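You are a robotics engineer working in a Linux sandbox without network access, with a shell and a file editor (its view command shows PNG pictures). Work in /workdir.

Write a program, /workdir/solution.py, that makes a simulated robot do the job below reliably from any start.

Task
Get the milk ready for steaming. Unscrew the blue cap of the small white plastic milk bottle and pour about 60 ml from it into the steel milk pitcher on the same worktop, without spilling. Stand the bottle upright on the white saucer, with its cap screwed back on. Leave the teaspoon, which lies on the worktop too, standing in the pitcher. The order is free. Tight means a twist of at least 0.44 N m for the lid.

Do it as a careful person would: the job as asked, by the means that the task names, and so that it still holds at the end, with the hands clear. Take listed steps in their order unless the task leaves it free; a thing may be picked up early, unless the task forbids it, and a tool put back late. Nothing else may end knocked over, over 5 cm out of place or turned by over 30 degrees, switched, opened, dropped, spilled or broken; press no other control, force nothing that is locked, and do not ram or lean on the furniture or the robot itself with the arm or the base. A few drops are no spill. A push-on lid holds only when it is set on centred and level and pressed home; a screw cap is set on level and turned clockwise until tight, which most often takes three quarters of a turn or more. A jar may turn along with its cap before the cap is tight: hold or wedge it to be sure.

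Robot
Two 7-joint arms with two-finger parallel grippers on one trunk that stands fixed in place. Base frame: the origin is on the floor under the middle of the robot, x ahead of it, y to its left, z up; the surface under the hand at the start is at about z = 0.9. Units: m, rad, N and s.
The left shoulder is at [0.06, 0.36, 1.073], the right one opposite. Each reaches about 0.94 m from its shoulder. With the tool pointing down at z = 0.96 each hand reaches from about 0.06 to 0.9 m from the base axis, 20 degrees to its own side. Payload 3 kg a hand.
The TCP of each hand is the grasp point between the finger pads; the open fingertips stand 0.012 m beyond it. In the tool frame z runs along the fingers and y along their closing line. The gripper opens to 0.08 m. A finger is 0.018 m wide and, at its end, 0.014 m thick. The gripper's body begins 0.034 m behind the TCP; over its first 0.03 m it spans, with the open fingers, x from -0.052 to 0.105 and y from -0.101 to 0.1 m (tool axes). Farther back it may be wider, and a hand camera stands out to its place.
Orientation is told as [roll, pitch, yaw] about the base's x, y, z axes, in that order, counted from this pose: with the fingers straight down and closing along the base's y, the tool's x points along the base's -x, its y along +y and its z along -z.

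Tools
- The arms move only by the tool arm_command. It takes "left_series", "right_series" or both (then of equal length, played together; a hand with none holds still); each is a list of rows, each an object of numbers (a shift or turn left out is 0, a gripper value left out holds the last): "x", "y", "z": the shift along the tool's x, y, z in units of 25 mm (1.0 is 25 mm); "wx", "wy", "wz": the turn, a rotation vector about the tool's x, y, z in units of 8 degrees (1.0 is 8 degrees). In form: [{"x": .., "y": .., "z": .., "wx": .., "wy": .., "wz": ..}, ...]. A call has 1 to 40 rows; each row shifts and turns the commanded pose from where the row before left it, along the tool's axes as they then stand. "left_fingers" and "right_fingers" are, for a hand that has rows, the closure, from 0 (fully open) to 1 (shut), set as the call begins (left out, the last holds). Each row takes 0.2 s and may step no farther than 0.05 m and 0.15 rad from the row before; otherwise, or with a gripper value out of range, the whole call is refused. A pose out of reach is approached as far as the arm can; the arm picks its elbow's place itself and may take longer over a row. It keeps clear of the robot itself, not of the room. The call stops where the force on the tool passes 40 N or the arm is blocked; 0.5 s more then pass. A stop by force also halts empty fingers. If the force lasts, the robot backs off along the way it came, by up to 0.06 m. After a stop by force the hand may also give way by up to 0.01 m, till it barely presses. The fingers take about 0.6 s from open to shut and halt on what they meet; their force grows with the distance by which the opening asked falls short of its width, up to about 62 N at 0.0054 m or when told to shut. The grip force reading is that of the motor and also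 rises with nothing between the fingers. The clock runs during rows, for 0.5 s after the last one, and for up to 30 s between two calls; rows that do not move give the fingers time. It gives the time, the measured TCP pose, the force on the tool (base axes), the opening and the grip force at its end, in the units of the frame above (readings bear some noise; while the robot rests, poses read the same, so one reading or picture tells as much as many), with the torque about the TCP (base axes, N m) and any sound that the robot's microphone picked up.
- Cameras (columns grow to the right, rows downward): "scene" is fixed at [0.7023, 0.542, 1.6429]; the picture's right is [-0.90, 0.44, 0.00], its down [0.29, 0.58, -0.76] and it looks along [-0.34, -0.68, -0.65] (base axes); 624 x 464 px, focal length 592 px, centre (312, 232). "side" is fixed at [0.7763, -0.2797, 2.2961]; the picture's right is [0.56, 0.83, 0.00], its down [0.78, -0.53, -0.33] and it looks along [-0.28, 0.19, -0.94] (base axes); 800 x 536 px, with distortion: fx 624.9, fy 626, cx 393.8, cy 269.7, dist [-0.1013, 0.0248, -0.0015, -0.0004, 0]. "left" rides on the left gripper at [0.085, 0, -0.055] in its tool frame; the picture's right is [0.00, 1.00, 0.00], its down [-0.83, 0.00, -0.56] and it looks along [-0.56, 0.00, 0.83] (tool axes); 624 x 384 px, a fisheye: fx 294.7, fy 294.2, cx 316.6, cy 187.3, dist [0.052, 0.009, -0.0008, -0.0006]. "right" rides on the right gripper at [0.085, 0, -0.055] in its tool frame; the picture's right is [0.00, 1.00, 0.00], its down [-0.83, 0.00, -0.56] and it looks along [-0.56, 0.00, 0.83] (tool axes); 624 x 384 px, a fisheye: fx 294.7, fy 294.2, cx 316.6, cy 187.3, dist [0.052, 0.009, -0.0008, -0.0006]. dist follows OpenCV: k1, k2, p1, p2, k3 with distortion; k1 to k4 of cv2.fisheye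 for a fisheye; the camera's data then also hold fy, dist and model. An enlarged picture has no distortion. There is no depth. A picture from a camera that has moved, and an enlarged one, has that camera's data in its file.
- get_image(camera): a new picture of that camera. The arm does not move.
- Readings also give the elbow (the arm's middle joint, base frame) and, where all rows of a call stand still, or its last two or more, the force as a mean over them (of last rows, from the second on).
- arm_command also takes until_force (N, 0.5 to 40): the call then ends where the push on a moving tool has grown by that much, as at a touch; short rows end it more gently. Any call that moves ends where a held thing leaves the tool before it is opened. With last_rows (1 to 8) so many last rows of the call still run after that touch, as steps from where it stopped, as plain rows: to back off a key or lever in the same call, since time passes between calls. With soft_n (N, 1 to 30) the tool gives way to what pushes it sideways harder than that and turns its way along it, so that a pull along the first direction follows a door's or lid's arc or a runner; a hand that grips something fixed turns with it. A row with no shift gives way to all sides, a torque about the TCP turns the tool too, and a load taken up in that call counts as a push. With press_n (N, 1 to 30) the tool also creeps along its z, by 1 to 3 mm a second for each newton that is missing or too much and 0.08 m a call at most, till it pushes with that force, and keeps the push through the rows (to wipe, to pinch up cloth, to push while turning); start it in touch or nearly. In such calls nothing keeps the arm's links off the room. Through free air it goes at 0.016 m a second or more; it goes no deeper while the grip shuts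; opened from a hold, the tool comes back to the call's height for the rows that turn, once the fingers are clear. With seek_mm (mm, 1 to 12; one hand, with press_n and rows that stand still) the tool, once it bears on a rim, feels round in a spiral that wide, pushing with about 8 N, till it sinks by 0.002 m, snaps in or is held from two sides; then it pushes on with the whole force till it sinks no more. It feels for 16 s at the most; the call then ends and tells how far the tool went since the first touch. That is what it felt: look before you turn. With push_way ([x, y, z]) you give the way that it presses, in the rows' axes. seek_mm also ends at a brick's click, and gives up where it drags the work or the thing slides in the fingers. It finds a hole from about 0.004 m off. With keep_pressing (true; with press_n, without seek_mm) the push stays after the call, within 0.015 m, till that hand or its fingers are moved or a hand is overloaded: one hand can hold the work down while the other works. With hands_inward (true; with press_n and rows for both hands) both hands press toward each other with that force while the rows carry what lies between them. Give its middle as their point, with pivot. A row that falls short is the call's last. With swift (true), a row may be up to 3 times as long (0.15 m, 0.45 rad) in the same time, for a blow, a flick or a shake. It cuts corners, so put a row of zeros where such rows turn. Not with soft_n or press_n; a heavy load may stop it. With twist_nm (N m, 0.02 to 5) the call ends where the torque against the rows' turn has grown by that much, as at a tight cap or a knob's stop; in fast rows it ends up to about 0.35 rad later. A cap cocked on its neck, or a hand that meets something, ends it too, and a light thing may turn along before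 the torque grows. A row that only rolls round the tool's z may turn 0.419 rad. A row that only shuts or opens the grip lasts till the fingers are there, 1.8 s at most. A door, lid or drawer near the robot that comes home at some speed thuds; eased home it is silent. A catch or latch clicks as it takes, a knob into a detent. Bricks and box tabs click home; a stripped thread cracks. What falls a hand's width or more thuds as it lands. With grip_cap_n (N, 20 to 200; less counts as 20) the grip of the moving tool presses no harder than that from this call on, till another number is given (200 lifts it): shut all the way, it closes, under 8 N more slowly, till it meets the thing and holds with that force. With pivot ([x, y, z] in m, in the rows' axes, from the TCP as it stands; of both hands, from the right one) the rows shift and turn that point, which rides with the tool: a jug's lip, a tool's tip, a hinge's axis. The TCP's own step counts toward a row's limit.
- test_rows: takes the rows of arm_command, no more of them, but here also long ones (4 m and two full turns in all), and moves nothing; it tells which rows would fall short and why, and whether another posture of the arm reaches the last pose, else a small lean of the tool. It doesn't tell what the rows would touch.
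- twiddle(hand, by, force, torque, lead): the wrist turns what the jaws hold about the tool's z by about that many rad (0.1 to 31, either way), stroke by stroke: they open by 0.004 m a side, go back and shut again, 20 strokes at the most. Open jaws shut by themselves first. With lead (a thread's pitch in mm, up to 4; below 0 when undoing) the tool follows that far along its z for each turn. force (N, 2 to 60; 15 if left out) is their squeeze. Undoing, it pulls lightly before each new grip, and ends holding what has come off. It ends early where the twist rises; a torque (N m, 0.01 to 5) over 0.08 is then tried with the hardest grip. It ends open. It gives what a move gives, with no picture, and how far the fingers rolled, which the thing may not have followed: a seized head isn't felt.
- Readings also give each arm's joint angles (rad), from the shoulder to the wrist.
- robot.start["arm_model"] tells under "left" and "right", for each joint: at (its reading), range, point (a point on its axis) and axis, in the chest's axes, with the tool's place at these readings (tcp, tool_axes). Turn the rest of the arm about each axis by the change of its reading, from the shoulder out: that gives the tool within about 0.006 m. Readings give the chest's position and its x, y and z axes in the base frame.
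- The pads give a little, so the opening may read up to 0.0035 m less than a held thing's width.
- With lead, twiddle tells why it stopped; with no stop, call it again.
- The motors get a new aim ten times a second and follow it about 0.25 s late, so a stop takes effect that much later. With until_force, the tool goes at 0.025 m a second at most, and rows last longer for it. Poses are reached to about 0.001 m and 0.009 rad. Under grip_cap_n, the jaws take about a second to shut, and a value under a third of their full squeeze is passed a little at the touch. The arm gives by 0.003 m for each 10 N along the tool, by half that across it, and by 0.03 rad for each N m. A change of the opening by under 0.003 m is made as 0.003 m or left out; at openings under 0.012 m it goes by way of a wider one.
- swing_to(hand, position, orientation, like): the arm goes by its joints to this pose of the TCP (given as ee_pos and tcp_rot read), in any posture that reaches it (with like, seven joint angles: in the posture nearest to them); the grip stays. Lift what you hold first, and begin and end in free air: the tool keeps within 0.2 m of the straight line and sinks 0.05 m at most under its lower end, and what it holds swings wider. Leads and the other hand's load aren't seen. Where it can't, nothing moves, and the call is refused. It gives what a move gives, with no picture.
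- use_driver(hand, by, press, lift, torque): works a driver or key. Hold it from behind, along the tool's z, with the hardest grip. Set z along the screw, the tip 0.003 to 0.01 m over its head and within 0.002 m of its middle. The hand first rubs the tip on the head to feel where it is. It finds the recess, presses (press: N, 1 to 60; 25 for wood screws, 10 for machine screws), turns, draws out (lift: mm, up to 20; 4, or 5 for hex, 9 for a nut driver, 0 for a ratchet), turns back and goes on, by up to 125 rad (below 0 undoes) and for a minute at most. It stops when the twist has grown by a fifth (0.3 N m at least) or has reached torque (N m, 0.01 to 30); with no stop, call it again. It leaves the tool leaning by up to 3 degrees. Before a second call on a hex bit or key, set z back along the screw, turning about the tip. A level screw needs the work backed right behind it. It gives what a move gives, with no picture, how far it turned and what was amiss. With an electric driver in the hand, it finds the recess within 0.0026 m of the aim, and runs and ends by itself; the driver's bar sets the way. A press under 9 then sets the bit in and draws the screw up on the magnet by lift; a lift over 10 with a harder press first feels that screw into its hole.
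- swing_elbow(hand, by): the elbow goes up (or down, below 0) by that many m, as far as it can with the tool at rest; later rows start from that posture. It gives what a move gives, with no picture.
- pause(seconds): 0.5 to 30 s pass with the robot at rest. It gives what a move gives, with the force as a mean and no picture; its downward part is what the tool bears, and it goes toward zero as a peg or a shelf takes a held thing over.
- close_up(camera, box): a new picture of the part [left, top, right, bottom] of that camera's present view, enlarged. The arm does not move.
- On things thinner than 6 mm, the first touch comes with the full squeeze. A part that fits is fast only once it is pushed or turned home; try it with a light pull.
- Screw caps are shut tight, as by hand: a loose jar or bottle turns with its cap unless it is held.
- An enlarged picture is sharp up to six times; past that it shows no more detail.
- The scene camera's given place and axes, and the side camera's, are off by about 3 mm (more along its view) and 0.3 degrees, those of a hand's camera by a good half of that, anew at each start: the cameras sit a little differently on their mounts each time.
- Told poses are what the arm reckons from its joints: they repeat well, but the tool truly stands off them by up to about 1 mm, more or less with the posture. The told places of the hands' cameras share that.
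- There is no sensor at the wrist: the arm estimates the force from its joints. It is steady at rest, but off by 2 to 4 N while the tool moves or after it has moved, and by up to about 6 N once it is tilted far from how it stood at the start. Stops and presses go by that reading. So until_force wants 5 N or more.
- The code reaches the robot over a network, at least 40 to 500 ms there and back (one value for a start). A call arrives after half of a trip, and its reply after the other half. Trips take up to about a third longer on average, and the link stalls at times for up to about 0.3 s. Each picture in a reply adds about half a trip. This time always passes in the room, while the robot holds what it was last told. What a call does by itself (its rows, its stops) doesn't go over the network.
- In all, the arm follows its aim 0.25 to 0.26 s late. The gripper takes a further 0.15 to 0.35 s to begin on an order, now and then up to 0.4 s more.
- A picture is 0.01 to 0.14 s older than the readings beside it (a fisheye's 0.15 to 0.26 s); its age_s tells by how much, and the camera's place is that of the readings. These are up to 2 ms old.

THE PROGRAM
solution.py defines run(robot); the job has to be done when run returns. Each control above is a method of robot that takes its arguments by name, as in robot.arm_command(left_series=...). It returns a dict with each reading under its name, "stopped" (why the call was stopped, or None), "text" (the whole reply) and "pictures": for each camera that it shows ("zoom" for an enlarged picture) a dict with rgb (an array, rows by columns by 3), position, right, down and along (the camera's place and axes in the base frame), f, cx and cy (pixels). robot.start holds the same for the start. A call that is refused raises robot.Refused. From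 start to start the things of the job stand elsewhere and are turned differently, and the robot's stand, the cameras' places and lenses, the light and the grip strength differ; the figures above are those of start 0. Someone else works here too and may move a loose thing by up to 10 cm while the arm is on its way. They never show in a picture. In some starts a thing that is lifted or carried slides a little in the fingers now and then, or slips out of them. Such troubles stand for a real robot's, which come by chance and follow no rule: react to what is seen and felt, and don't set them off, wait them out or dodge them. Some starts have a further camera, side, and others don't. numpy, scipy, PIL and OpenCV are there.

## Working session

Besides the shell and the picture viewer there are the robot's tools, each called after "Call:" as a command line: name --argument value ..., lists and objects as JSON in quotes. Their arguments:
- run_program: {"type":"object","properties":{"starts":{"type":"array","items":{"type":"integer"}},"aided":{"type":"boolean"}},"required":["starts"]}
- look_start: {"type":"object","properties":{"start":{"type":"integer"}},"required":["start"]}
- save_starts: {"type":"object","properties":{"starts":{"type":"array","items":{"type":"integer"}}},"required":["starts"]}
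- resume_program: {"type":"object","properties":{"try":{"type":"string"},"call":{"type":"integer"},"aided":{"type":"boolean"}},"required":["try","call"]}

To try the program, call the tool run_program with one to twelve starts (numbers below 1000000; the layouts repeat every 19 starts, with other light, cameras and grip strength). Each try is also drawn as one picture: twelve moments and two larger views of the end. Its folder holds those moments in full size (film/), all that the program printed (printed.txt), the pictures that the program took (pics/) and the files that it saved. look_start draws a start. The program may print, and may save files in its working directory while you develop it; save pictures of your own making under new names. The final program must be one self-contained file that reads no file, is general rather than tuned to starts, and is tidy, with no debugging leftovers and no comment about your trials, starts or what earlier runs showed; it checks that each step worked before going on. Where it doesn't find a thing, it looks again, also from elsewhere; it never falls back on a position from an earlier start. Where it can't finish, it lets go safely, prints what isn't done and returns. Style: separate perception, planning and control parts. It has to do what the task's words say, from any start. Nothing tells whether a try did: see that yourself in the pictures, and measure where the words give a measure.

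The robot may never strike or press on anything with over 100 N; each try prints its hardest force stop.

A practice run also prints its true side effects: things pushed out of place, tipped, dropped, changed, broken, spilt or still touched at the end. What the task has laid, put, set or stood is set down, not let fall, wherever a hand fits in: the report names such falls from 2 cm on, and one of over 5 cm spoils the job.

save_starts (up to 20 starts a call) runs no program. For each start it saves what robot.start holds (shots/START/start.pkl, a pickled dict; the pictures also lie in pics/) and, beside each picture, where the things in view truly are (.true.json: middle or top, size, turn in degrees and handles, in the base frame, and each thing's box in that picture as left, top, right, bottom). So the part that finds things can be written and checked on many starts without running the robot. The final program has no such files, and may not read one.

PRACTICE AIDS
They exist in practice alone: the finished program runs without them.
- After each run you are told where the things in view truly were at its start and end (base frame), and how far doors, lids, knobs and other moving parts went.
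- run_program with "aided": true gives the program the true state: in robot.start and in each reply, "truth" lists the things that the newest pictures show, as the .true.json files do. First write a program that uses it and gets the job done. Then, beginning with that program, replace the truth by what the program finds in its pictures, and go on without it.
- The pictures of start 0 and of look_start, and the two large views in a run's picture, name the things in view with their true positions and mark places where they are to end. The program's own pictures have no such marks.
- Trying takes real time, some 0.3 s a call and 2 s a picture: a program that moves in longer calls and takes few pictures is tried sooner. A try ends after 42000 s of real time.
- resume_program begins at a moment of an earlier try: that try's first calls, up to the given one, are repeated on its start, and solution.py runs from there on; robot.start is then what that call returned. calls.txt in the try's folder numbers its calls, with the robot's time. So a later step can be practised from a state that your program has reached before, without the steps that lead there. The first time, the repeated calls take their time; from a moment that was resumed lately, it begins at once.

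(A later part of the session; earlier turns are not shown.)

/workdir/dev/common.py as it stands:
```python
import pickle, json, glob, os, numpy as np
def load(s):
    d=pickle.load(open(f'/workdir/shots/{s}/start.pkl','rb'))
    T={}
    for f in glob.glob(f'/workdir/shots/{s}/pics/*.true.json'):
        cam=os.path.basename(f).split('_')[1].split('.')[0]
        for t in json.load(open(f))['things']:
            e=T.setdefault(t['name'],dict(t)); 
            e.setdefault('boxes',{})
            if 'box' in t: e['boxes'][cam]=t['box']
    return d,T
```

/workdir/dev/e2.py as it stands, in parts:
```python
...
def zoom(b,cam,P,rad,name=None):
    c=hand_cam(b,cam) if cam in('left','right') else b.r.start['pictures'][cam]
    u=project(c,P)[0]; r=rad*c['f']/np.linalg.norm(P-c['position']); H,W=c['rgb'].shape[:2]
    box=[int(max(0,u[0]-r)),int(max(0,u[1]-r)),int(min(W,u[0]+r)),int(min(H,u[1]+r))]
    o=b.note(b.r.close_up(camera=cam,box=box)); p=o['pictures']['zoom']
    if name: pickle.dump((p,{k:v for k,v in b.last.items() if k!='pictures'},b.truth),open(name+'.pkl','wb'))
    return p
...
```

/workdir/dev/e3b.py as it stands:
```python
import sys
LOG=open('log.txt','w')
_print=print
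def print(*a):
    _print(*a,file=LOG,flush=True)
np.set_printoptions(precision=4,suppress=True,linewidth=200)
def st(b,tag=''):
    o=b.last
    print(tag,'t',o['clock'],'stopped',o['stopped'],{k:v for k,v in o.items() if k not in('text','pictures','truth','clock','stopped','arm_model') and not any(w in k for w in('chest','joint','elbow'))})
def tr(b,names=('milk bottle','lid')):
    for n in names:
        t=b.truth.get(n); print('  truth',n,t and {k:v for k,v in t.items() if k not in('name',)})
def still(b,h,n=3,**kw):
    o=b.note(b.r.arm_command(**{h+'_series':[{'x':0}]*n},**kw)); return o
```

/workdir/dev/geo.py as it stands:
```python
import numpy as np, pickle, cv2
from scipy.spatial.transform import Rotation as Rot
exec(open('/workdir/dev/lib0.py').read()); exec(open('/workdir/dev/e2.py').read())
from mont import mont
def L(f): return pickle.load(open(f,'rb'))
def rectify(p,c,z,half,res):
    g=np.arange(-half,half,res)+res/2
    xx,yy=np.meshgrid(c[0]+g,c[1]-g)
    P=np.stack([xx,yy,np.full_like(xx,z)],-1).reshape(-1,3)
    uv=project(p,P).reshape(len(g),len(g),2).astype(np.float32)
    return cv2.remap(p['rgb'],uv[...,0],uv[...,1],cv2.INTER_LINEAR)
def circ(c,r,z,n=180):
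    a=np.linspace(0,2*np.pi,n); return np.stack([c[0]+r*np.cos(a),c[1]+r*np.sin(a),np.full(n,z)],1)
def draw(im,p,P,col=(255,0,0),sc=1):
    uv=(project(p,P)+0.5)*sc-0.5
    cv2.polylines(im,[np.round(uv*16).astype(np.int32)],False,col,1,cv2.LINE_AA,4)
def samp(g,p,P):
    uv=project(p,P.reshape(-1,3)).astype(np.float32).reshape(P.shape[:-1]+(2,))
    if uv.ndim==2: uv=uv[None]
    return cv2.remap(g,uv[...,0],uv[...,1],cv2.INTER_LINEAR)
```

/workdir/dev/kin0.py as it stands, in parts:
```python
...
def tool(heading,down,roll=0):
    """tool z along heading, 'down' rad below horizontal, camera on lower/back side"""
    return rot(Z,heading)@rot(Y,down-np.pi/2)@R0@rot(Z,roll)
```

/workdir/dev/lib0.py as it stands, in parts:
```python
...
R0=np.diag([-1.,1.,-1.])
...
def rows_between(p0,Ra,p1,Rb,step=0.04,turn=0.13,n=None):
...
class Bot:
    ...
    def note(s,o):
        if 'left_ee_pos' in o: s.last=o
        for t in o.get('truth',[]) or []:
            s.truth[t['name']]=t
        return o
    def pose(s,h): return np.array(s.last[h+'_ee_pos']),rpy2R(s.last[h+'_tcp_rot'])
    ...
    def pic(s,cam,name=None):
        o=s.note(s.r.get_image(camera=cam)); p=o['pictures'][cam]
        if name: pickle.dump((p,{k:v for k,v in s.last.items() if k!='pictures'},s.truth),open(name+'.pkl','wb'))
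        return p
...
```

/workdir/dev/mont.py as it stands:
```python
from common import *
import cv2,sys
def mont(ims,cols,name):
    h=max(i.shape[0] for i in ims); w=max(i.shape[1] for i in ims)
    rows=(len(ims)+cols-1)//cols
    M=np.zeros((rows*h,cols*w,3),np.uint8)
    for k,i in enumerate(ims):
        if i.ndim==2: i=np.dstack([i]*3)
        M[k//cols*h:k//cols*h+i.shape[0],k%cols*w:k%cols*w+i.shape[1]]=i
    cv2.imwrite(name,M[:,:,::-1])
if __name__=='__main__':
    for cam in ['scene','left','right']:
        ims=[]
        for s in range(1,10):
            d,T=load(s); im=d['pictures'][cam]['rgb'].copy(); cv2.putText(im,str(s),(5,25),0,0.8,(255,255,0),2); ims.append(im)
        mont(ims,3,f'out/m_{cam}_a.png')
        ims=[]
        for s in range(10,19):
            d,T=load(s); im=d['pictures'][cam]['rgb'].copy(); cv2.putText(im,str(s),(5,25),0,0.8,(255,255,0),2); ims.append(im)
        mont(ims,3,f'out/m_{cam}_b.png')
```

View /workdir/dev/out/a.png

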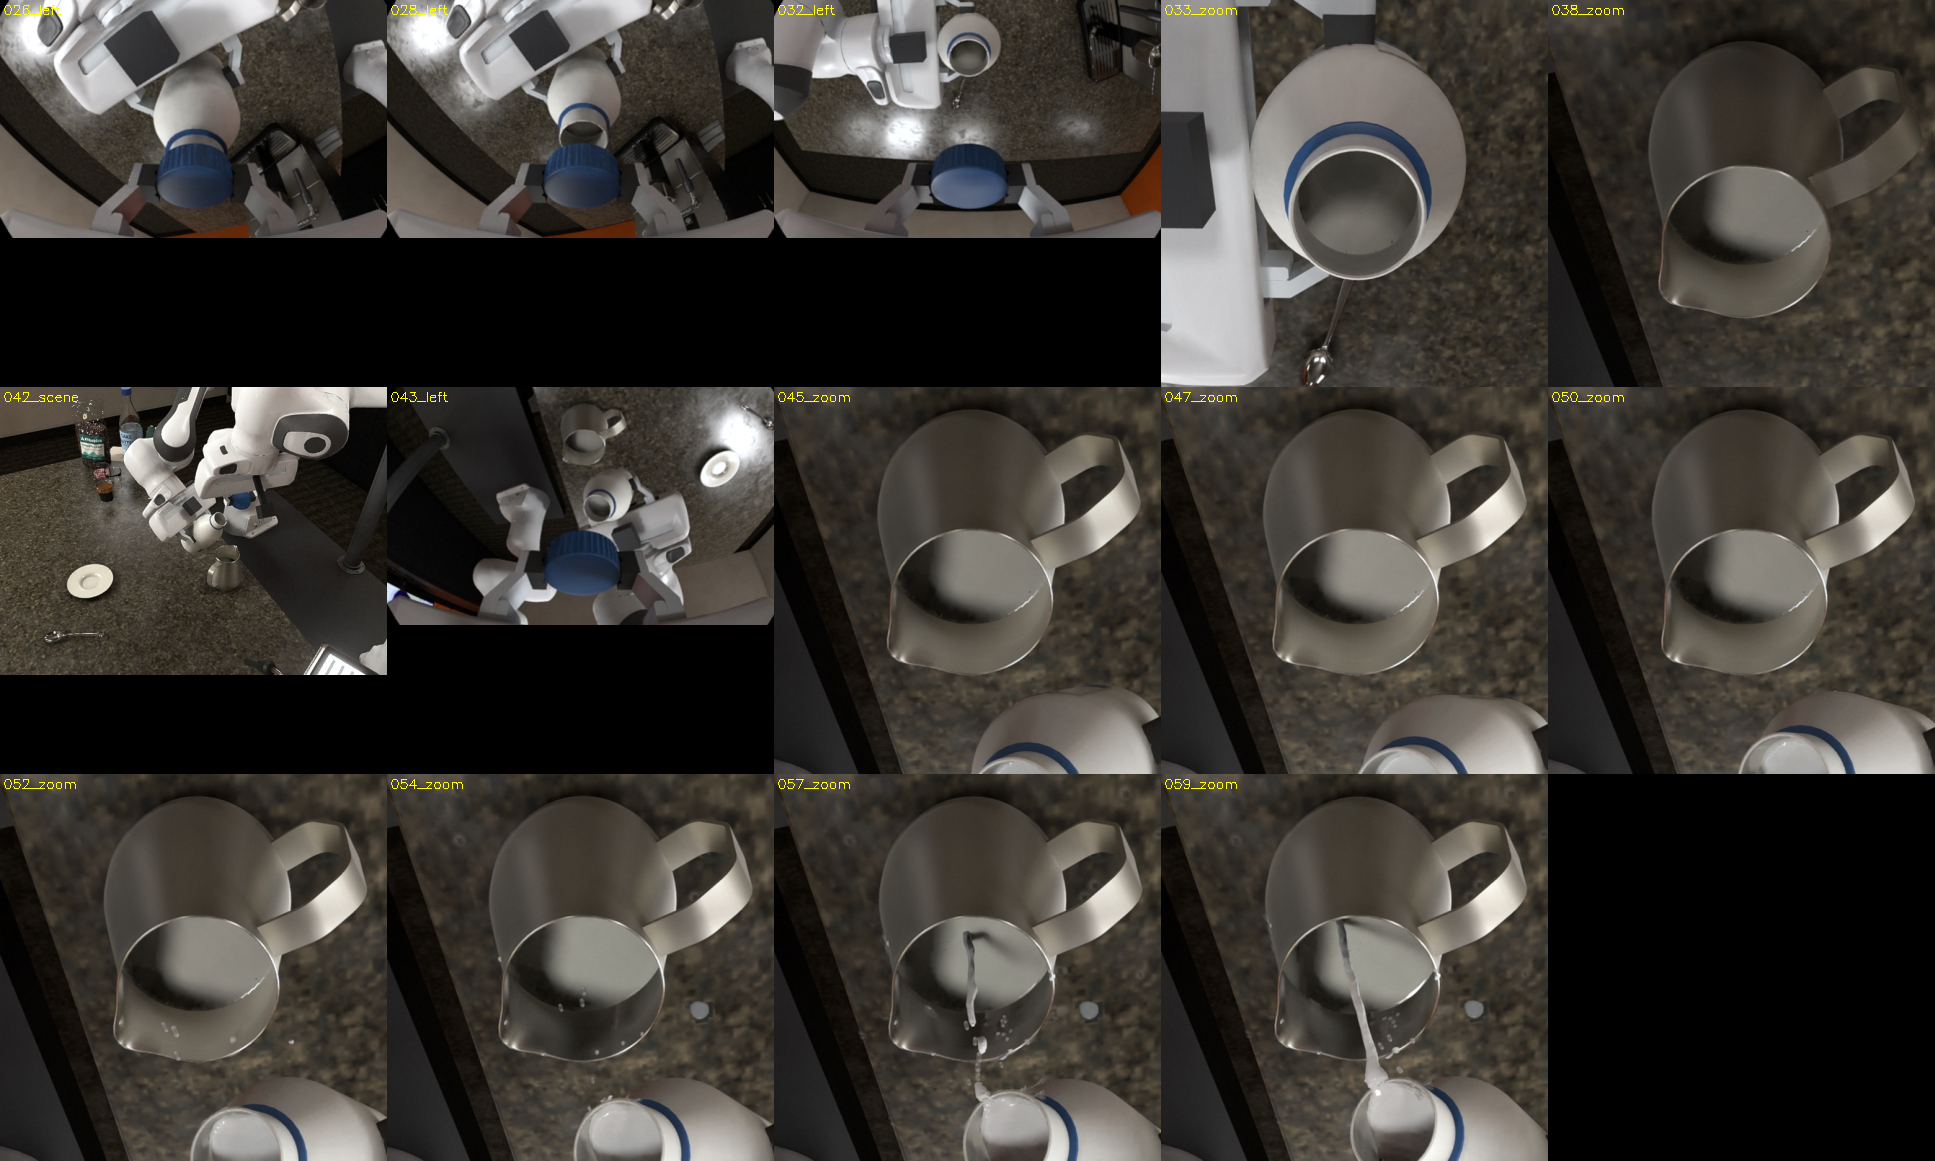

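```bash
cd /workdir/dev; ls -l --time-style=full-iso ../runs/005_start0/*.pkl ../runs/005_start0/*.txt ../runs/005_start0/*.png ../solution.py ../runs/004_start0/*.pkl| awk '{print $7,$9}' | sort; P=../runs/005_start0/pics; python3 - <<'E'
import cv2,numpy as np
from mont import mont
ims=[]
for n in (52,54,57,59):
    im=cv2.imread(f'/workdir/runs/005_start0/pics/0{n}_zoom.png')[:,:,::-1]
    ims.append(cv2.resize(np.clip(im[190:,140:560]*1.4,0,255).astype(np.uint8),None,fx=1.6,fy=1.6,interpolation=cv2.INTER_CUBIC))
mont(ims,2,'out/a.png')
E
```

```text
00:00:00.000000000 ../runs/005_start0/calls.txt
00:00:00.000000000 ../runs/005_start0/film.png
05:21:46.419001184 ../runs/004_start0/above.pkl
05:21:50.515001009 ../runs/004_start0/at.pkl
05:22:02.616771690 ../runs/004_start0/lift.pkl
05:22:38.024457217 ../runs/004_start0/pre.pkl
05:22:48.053141572 ../runs/004_start0/in.pkl
05:22:56.731148857 ../runs/004_start0/held.pkl
05:24:14.117746186 ../runs/004_start0/tw.pkl
05:25:44.945270847 ../solution.py
05:26:21.452188924 ../runs/005_start0/printed.txt
05:29:04.170366616 ../runs/005_start0/off.pkl
05:29:16.514390425 ../runs/005_start0/m0.pkl
05:29:18.071822723 ../runs/005_start0/mouth.pkl
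05:29:45.526980716 ../runs/005_start0/lev0.pkl
05:32:48.098972917 ../runs/005_start0/lev40.pkl
05:34:37.939580644 ../runs/005_start0/lev44.pkl
05:36:46.830710039 ../runs/005_start0/lev48.pkl
05:38:49.029498556 ../runs/005_start0/lev52.pkl
05:40:48.814767896 ../runs/005_start0/lev56.pkl
05:42:56.298381863 ../runs/005_start0/lev60.pkl
05:45:21.203198428 ../runs/005_start0/lev64.pkl
05:45:21.203198428 ../runs/005_start0/log.txt
```

View /workdir/dev/out/a.png

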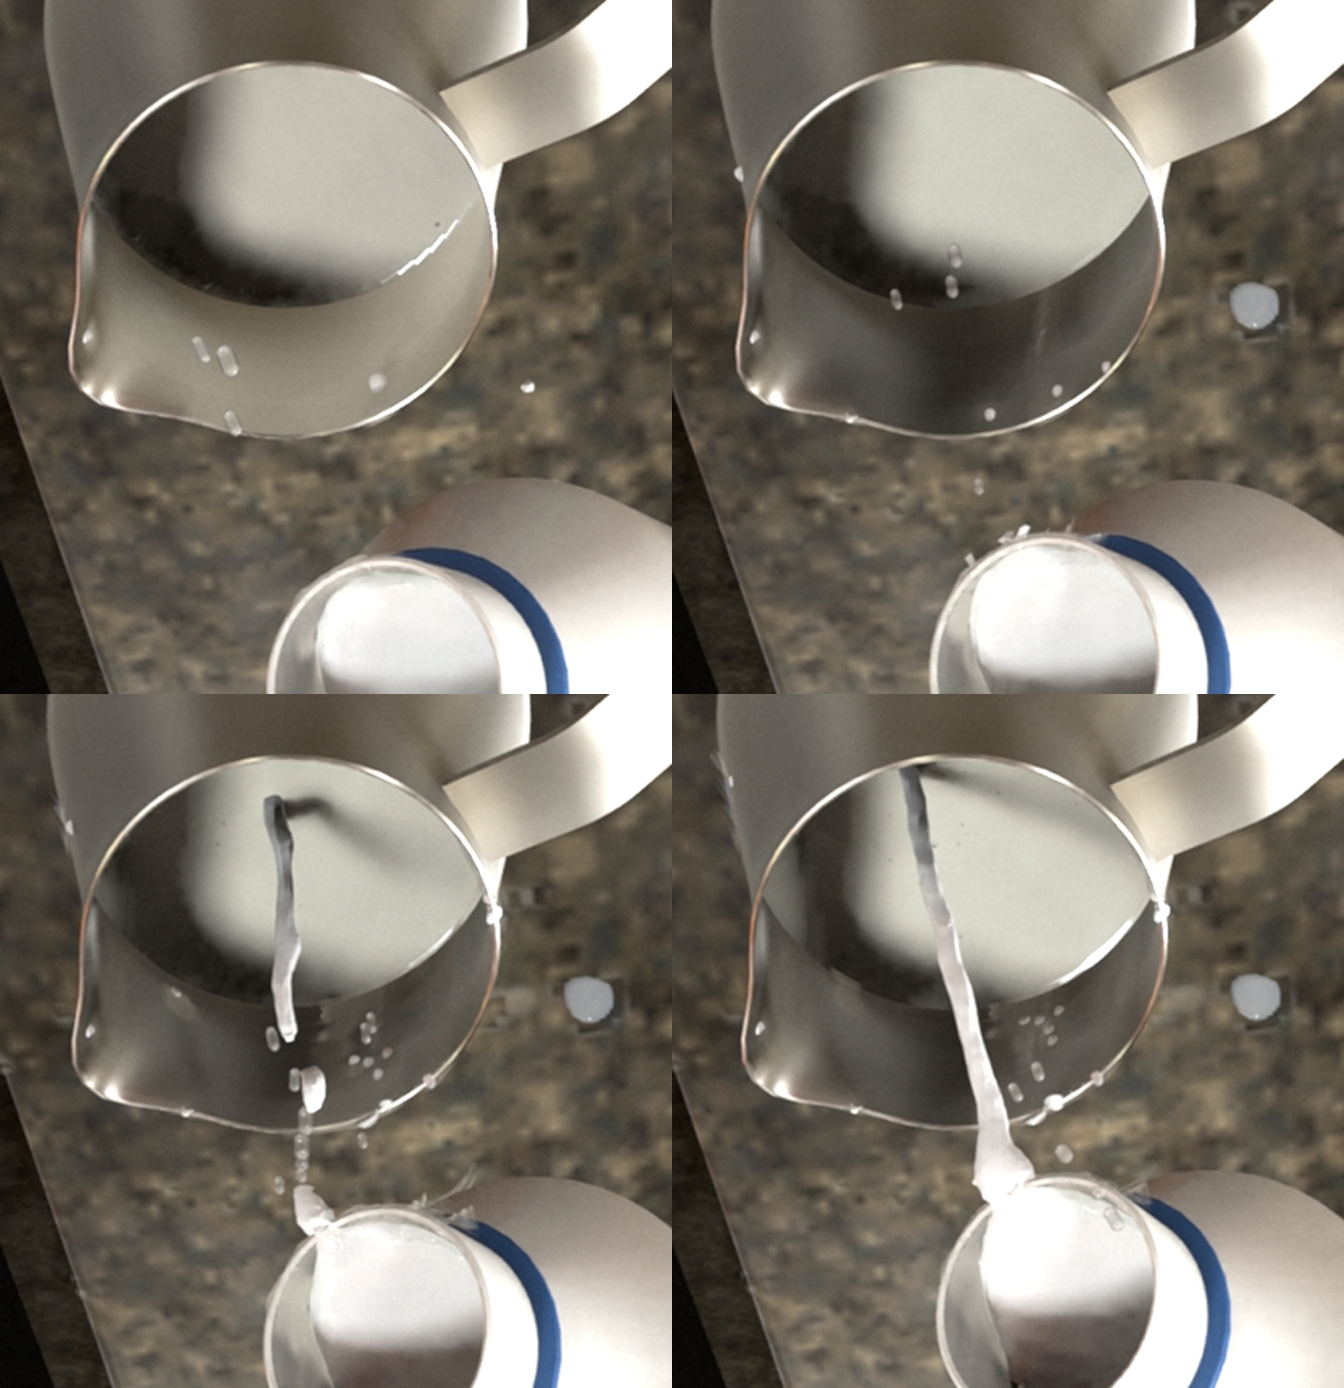

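```bash
cd /workdir/dev; ls -l --time-style=full-iso ../runs/003_start1*/*.pkl | awk '{print $7,$9}' | sort; cat > vol.py <<'E'
import numpy as np
PROF=np.array([(0.031,0.001),(0.0352,0.008),(0.0352,0.100),(0.0322,0.112),(0.0262,0.123),(0.0185,0.132),(0.017,0.135),(0.017,0.153)])
zz=np.linspace(0.001,0.153,300); rr=np.interp(zz,PROF[:,1],PROF[:,0]); dz=zz[1]-zz[0]
def V(th,head=0):
    # liquid where  z cos - x sin <= 0.153 cos - 0.017 sin + head
    x0=(zz*np.cos(th)-(0.153*np.cos(th)-0.017*np.sin(th)+head))/np.sin(th)
    c=np.clip(x0/rr,-1,1); return (rr**2*(np.arccos(c)-c*np.sqrt(1-c*c))).sum()*dz*1e6
if __name__=='__main__':
    cum=np.cumsum(np.pi*rr**2)*dz*1e6
    for d in range(20,96,4):
        v=V(np.radians(d)); print(d,round(v),round(V(np.radians(d),0.003)),round(V(np.radians(d),0.006)),'level',round(np.interp(v,cum,zz),4))
E
python3 vol.py
cat > f3.py <<'E'
from geo import *
P=np.array([0.346,-0.008])+0.018*np.array([np.cos(np.radians(-156)),np.sin(np.radians(-156))])
from scipy.optimize import minimize
ims=[]
for n in (0,40,52,56,60,64):
    p,_,_=L(f'../runs/005_start0/lev{n}.pkl')
    g=np.log(p['rgb'].astype(np.float32).mean(2)+5); G=cv2.GaussianBlur(g,(0,0),1.2)-cv2.GaussianBlur(g,(0,0),4)
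    a=np.radians(-156+np.linspace(55,305,200))
    def sc(x):
        Q=np.stack([x[0]+0.031*np.cos(a),x[1]+0.031*np.sin(a),np.full(200,0.996)],1); return -np.clip(samp(G,p,Q),-.1,.2).mean()
    c=min(([P[0]+i,P[1]+j] for i in np.arange(-.005,.005,.0002) for j in np.arange(-.005,.005,.0002)),key=sc)
    az=np.arctan2(*(c-p['position'][:2])[::-1])
    A,Zz=np.meshgrid(az+np.radians(np.linspace(-80,80,320)),np.linspace(0.998,0.938,300))
    r=np.interp(Zz,[0.92,0.95,0.98,0.996],[0.0405,0.0355,0.0305,0.0305])
    Q=np.stack([c[0]+r*np.cos(A),c[1]+r*np.sin(A),Zz],-1)
    im=samp(p['rgb'],p,Q); ims.append(np.clip(im*2.0,0,255).astype(np.uint8)); print(c)
mont(ims,6,'out/a.png')
E
python3 f3.py
```

```text
05:17:26.828580967 ../runs/003_start13/sc_p.pkl
05:17:28.051012222 ../runs/003_start13/sc_b.pkl
05:17:28.912986968 ../runs/003_start13/sc_s.pkl
05:17:29.556680956 ../runs/003_start12/sc_p.pkl
05:17:30.572365537 ../runs/003_start12/sc_b.pkl
05:17:31.621755314 ../runs/003_start12/sc_s.pkl
05:17:35.256500306 ../runs/003_start13/p0.pkl
05:17:37.710452534 ../runs/003_start12/p0.pkl
05:17:39.760825518 ../runs/003_start13/p1.pkl
05:17:42.383011610 ../runs/003_start12/p1.pkl
05:17:44.287011529 ../runs/003_start13/p2.pkl
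05:17:46.285866237 ../runs/003_start12/p2.pkl
05:17:48.497914388 ../runs/003_start13/p3.pkl
05:17:50.337073833 ../runs/003_start12/p3.pkl
20 483 486 488 level 0.1466
24 482 485 487 level 0.1452
28 481 484 486 level 0.1437
32 479 482 485 level 0.1421
36 477 481 484 level 0.1397
40 474 479 483 level 0.1358
44 468 475 480 level 0.1306
48 461 469 476 level 0.1256
52 451 461 470 level 0.1209
56 439 450 461 level 0.116
60 423 436 449 level 0.1108
64 402 418 433 level 0.1047
68 373 393 411 level 0.0972
72 332 356 379 level 0.0866
76 280 307 333 level 0.0732
80 224 252 280 level 0.059
84 169 196 224 level 0.0448
88 116 142 169 level 0.0313
92 69 92 117 level 0.0191
[np.float64(0.32915618176243316), np.float64(-0.016321259575364414)]
[np.float64(0.3295561817624332), np.float64(-0.015921259575364416)]
[np.float64(0.3295561817624332), np.float64(-0.015921259575364416)]
[np.float64(0.3295561817624332), np.float64(-0.016121259575364415)]
[np.float64(0.3295561817624332), np.float64(-0.016121259575364415)]
[np.float64(0.32975618176243315), np.float64(-0.016121259575364415)]
```

View /workdir/dev/out/a.png

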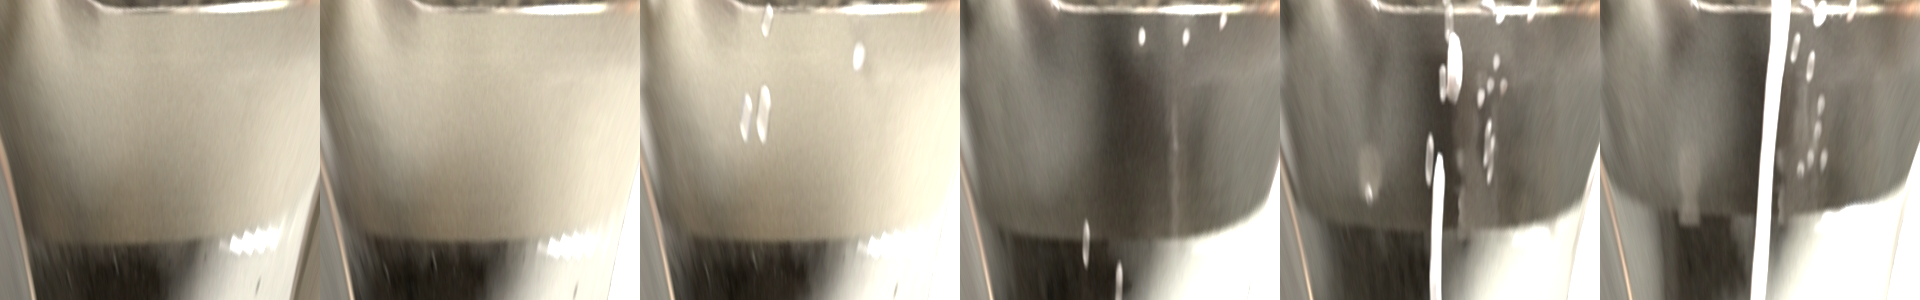

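```bash
cd /workdir
cat > dev/e5r.py <<'E'
def go(b,goals,step=0.04,turn=0.13):
    rows={h:rows_between(*b.pose(h),np.array(g[0],float),g[1],step,turn) for h,g in goals.items()}
    n=max(len(r) for r in rows.values())
    rows={h+'_series':rows_between(*b.pose(h),np.array(g[0],float),g[1],n=n)+[{'x':0}]*2 for h,g in goals.items()}
    o=b.note(b.r.arm_command(**rows))
    for h,g in goals.items():
        p1,R1=b.pose(h); print('go',h,np.round(g[0],3),np.round((p1-g[0])*1000,1),b.last[h+'_joint angles'],o['stopped'])
def save(b,p,name): pickle.dump((p,{k:v for k,v in b.last.items() if k!='pictures'},b.truth),open(name+'.pkl','wb'))
def run(robot):
    b=Bot(robot)
    pickle.dump(robot.start,open('start.pkl','wb'))
    for k,(L,R,t) in enumerate([((0.40,0.13,1.27),(0.40,-0.20,1.27),20),((0.55,0.10,1.22),(0.55,-0.23,1.22),10),((0.70,0.13,1.18),(0.70,-0.20,1.18),0)]):
        Rt=tool(0,np.radians(90+t))
        go(b,dict(left=(L,Rt),right=(R,Rt)))
        for h in('left','right'):
            b.pic(h,f's{k}{h}')
            save(b,b.note(robot.close_up(camera=h,box=[160,0,472,300]))['pictures']['zoom'],f'z{k}{h}')
    go(b,dict(left=((0.5,0.1,1.22),R0),right=((0.4,-0.38,1.3),R0)))
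    T=b.truth; sh=np.array([0.06,0.36])
    a=np.radians(T['milk pitcher']['yaw'])
    things=dict(cap=(np.r_[T['lid']['centre'][:2],1.05],0.06,1.17),pit=(np.r_[np.array(T['milk pitcher']['centre'][:2])+0.018*np.array([np.cos(a),np.sin(a)]),0.98],0.09,1.17),sp=(np.array(T['teaspoon']['centre']),0.10,1.12))
    for n,(P,rad,z) in things.items():
        v=P[:2]-sh; d=np.linalg.norm(v); v/=d; hd=np.arctan2(v[1],v[0]); w=np.array([-v[1],v[0]])
        for k,(off,side,yaw) in enumerate([(0.03,0.0,0),(-0.02,-0.08,0.5),(-0.04,0.03,-0.4)]):
            q=sh+v*min(d+off,0.72+off)+w*side
            q[1]=min(q[1],0.19)
            go(b,dict(left=(np.r_[q,z],tool(hd+yaw,np.pi/2))))
            b.pic('left',f'w{n}{k}'); zoom(b,'left',P,rad,f'{n}{k}')
        p,_=b.pose('left'); go(b,dict(left=(np.r_[p[:2],1.17],R0)))
E
cat dev/lib0.py dev/e2.py dev/kin0.py dev/e3b.py dev/e5r.py > solution.py
```

```text
(no output)
```

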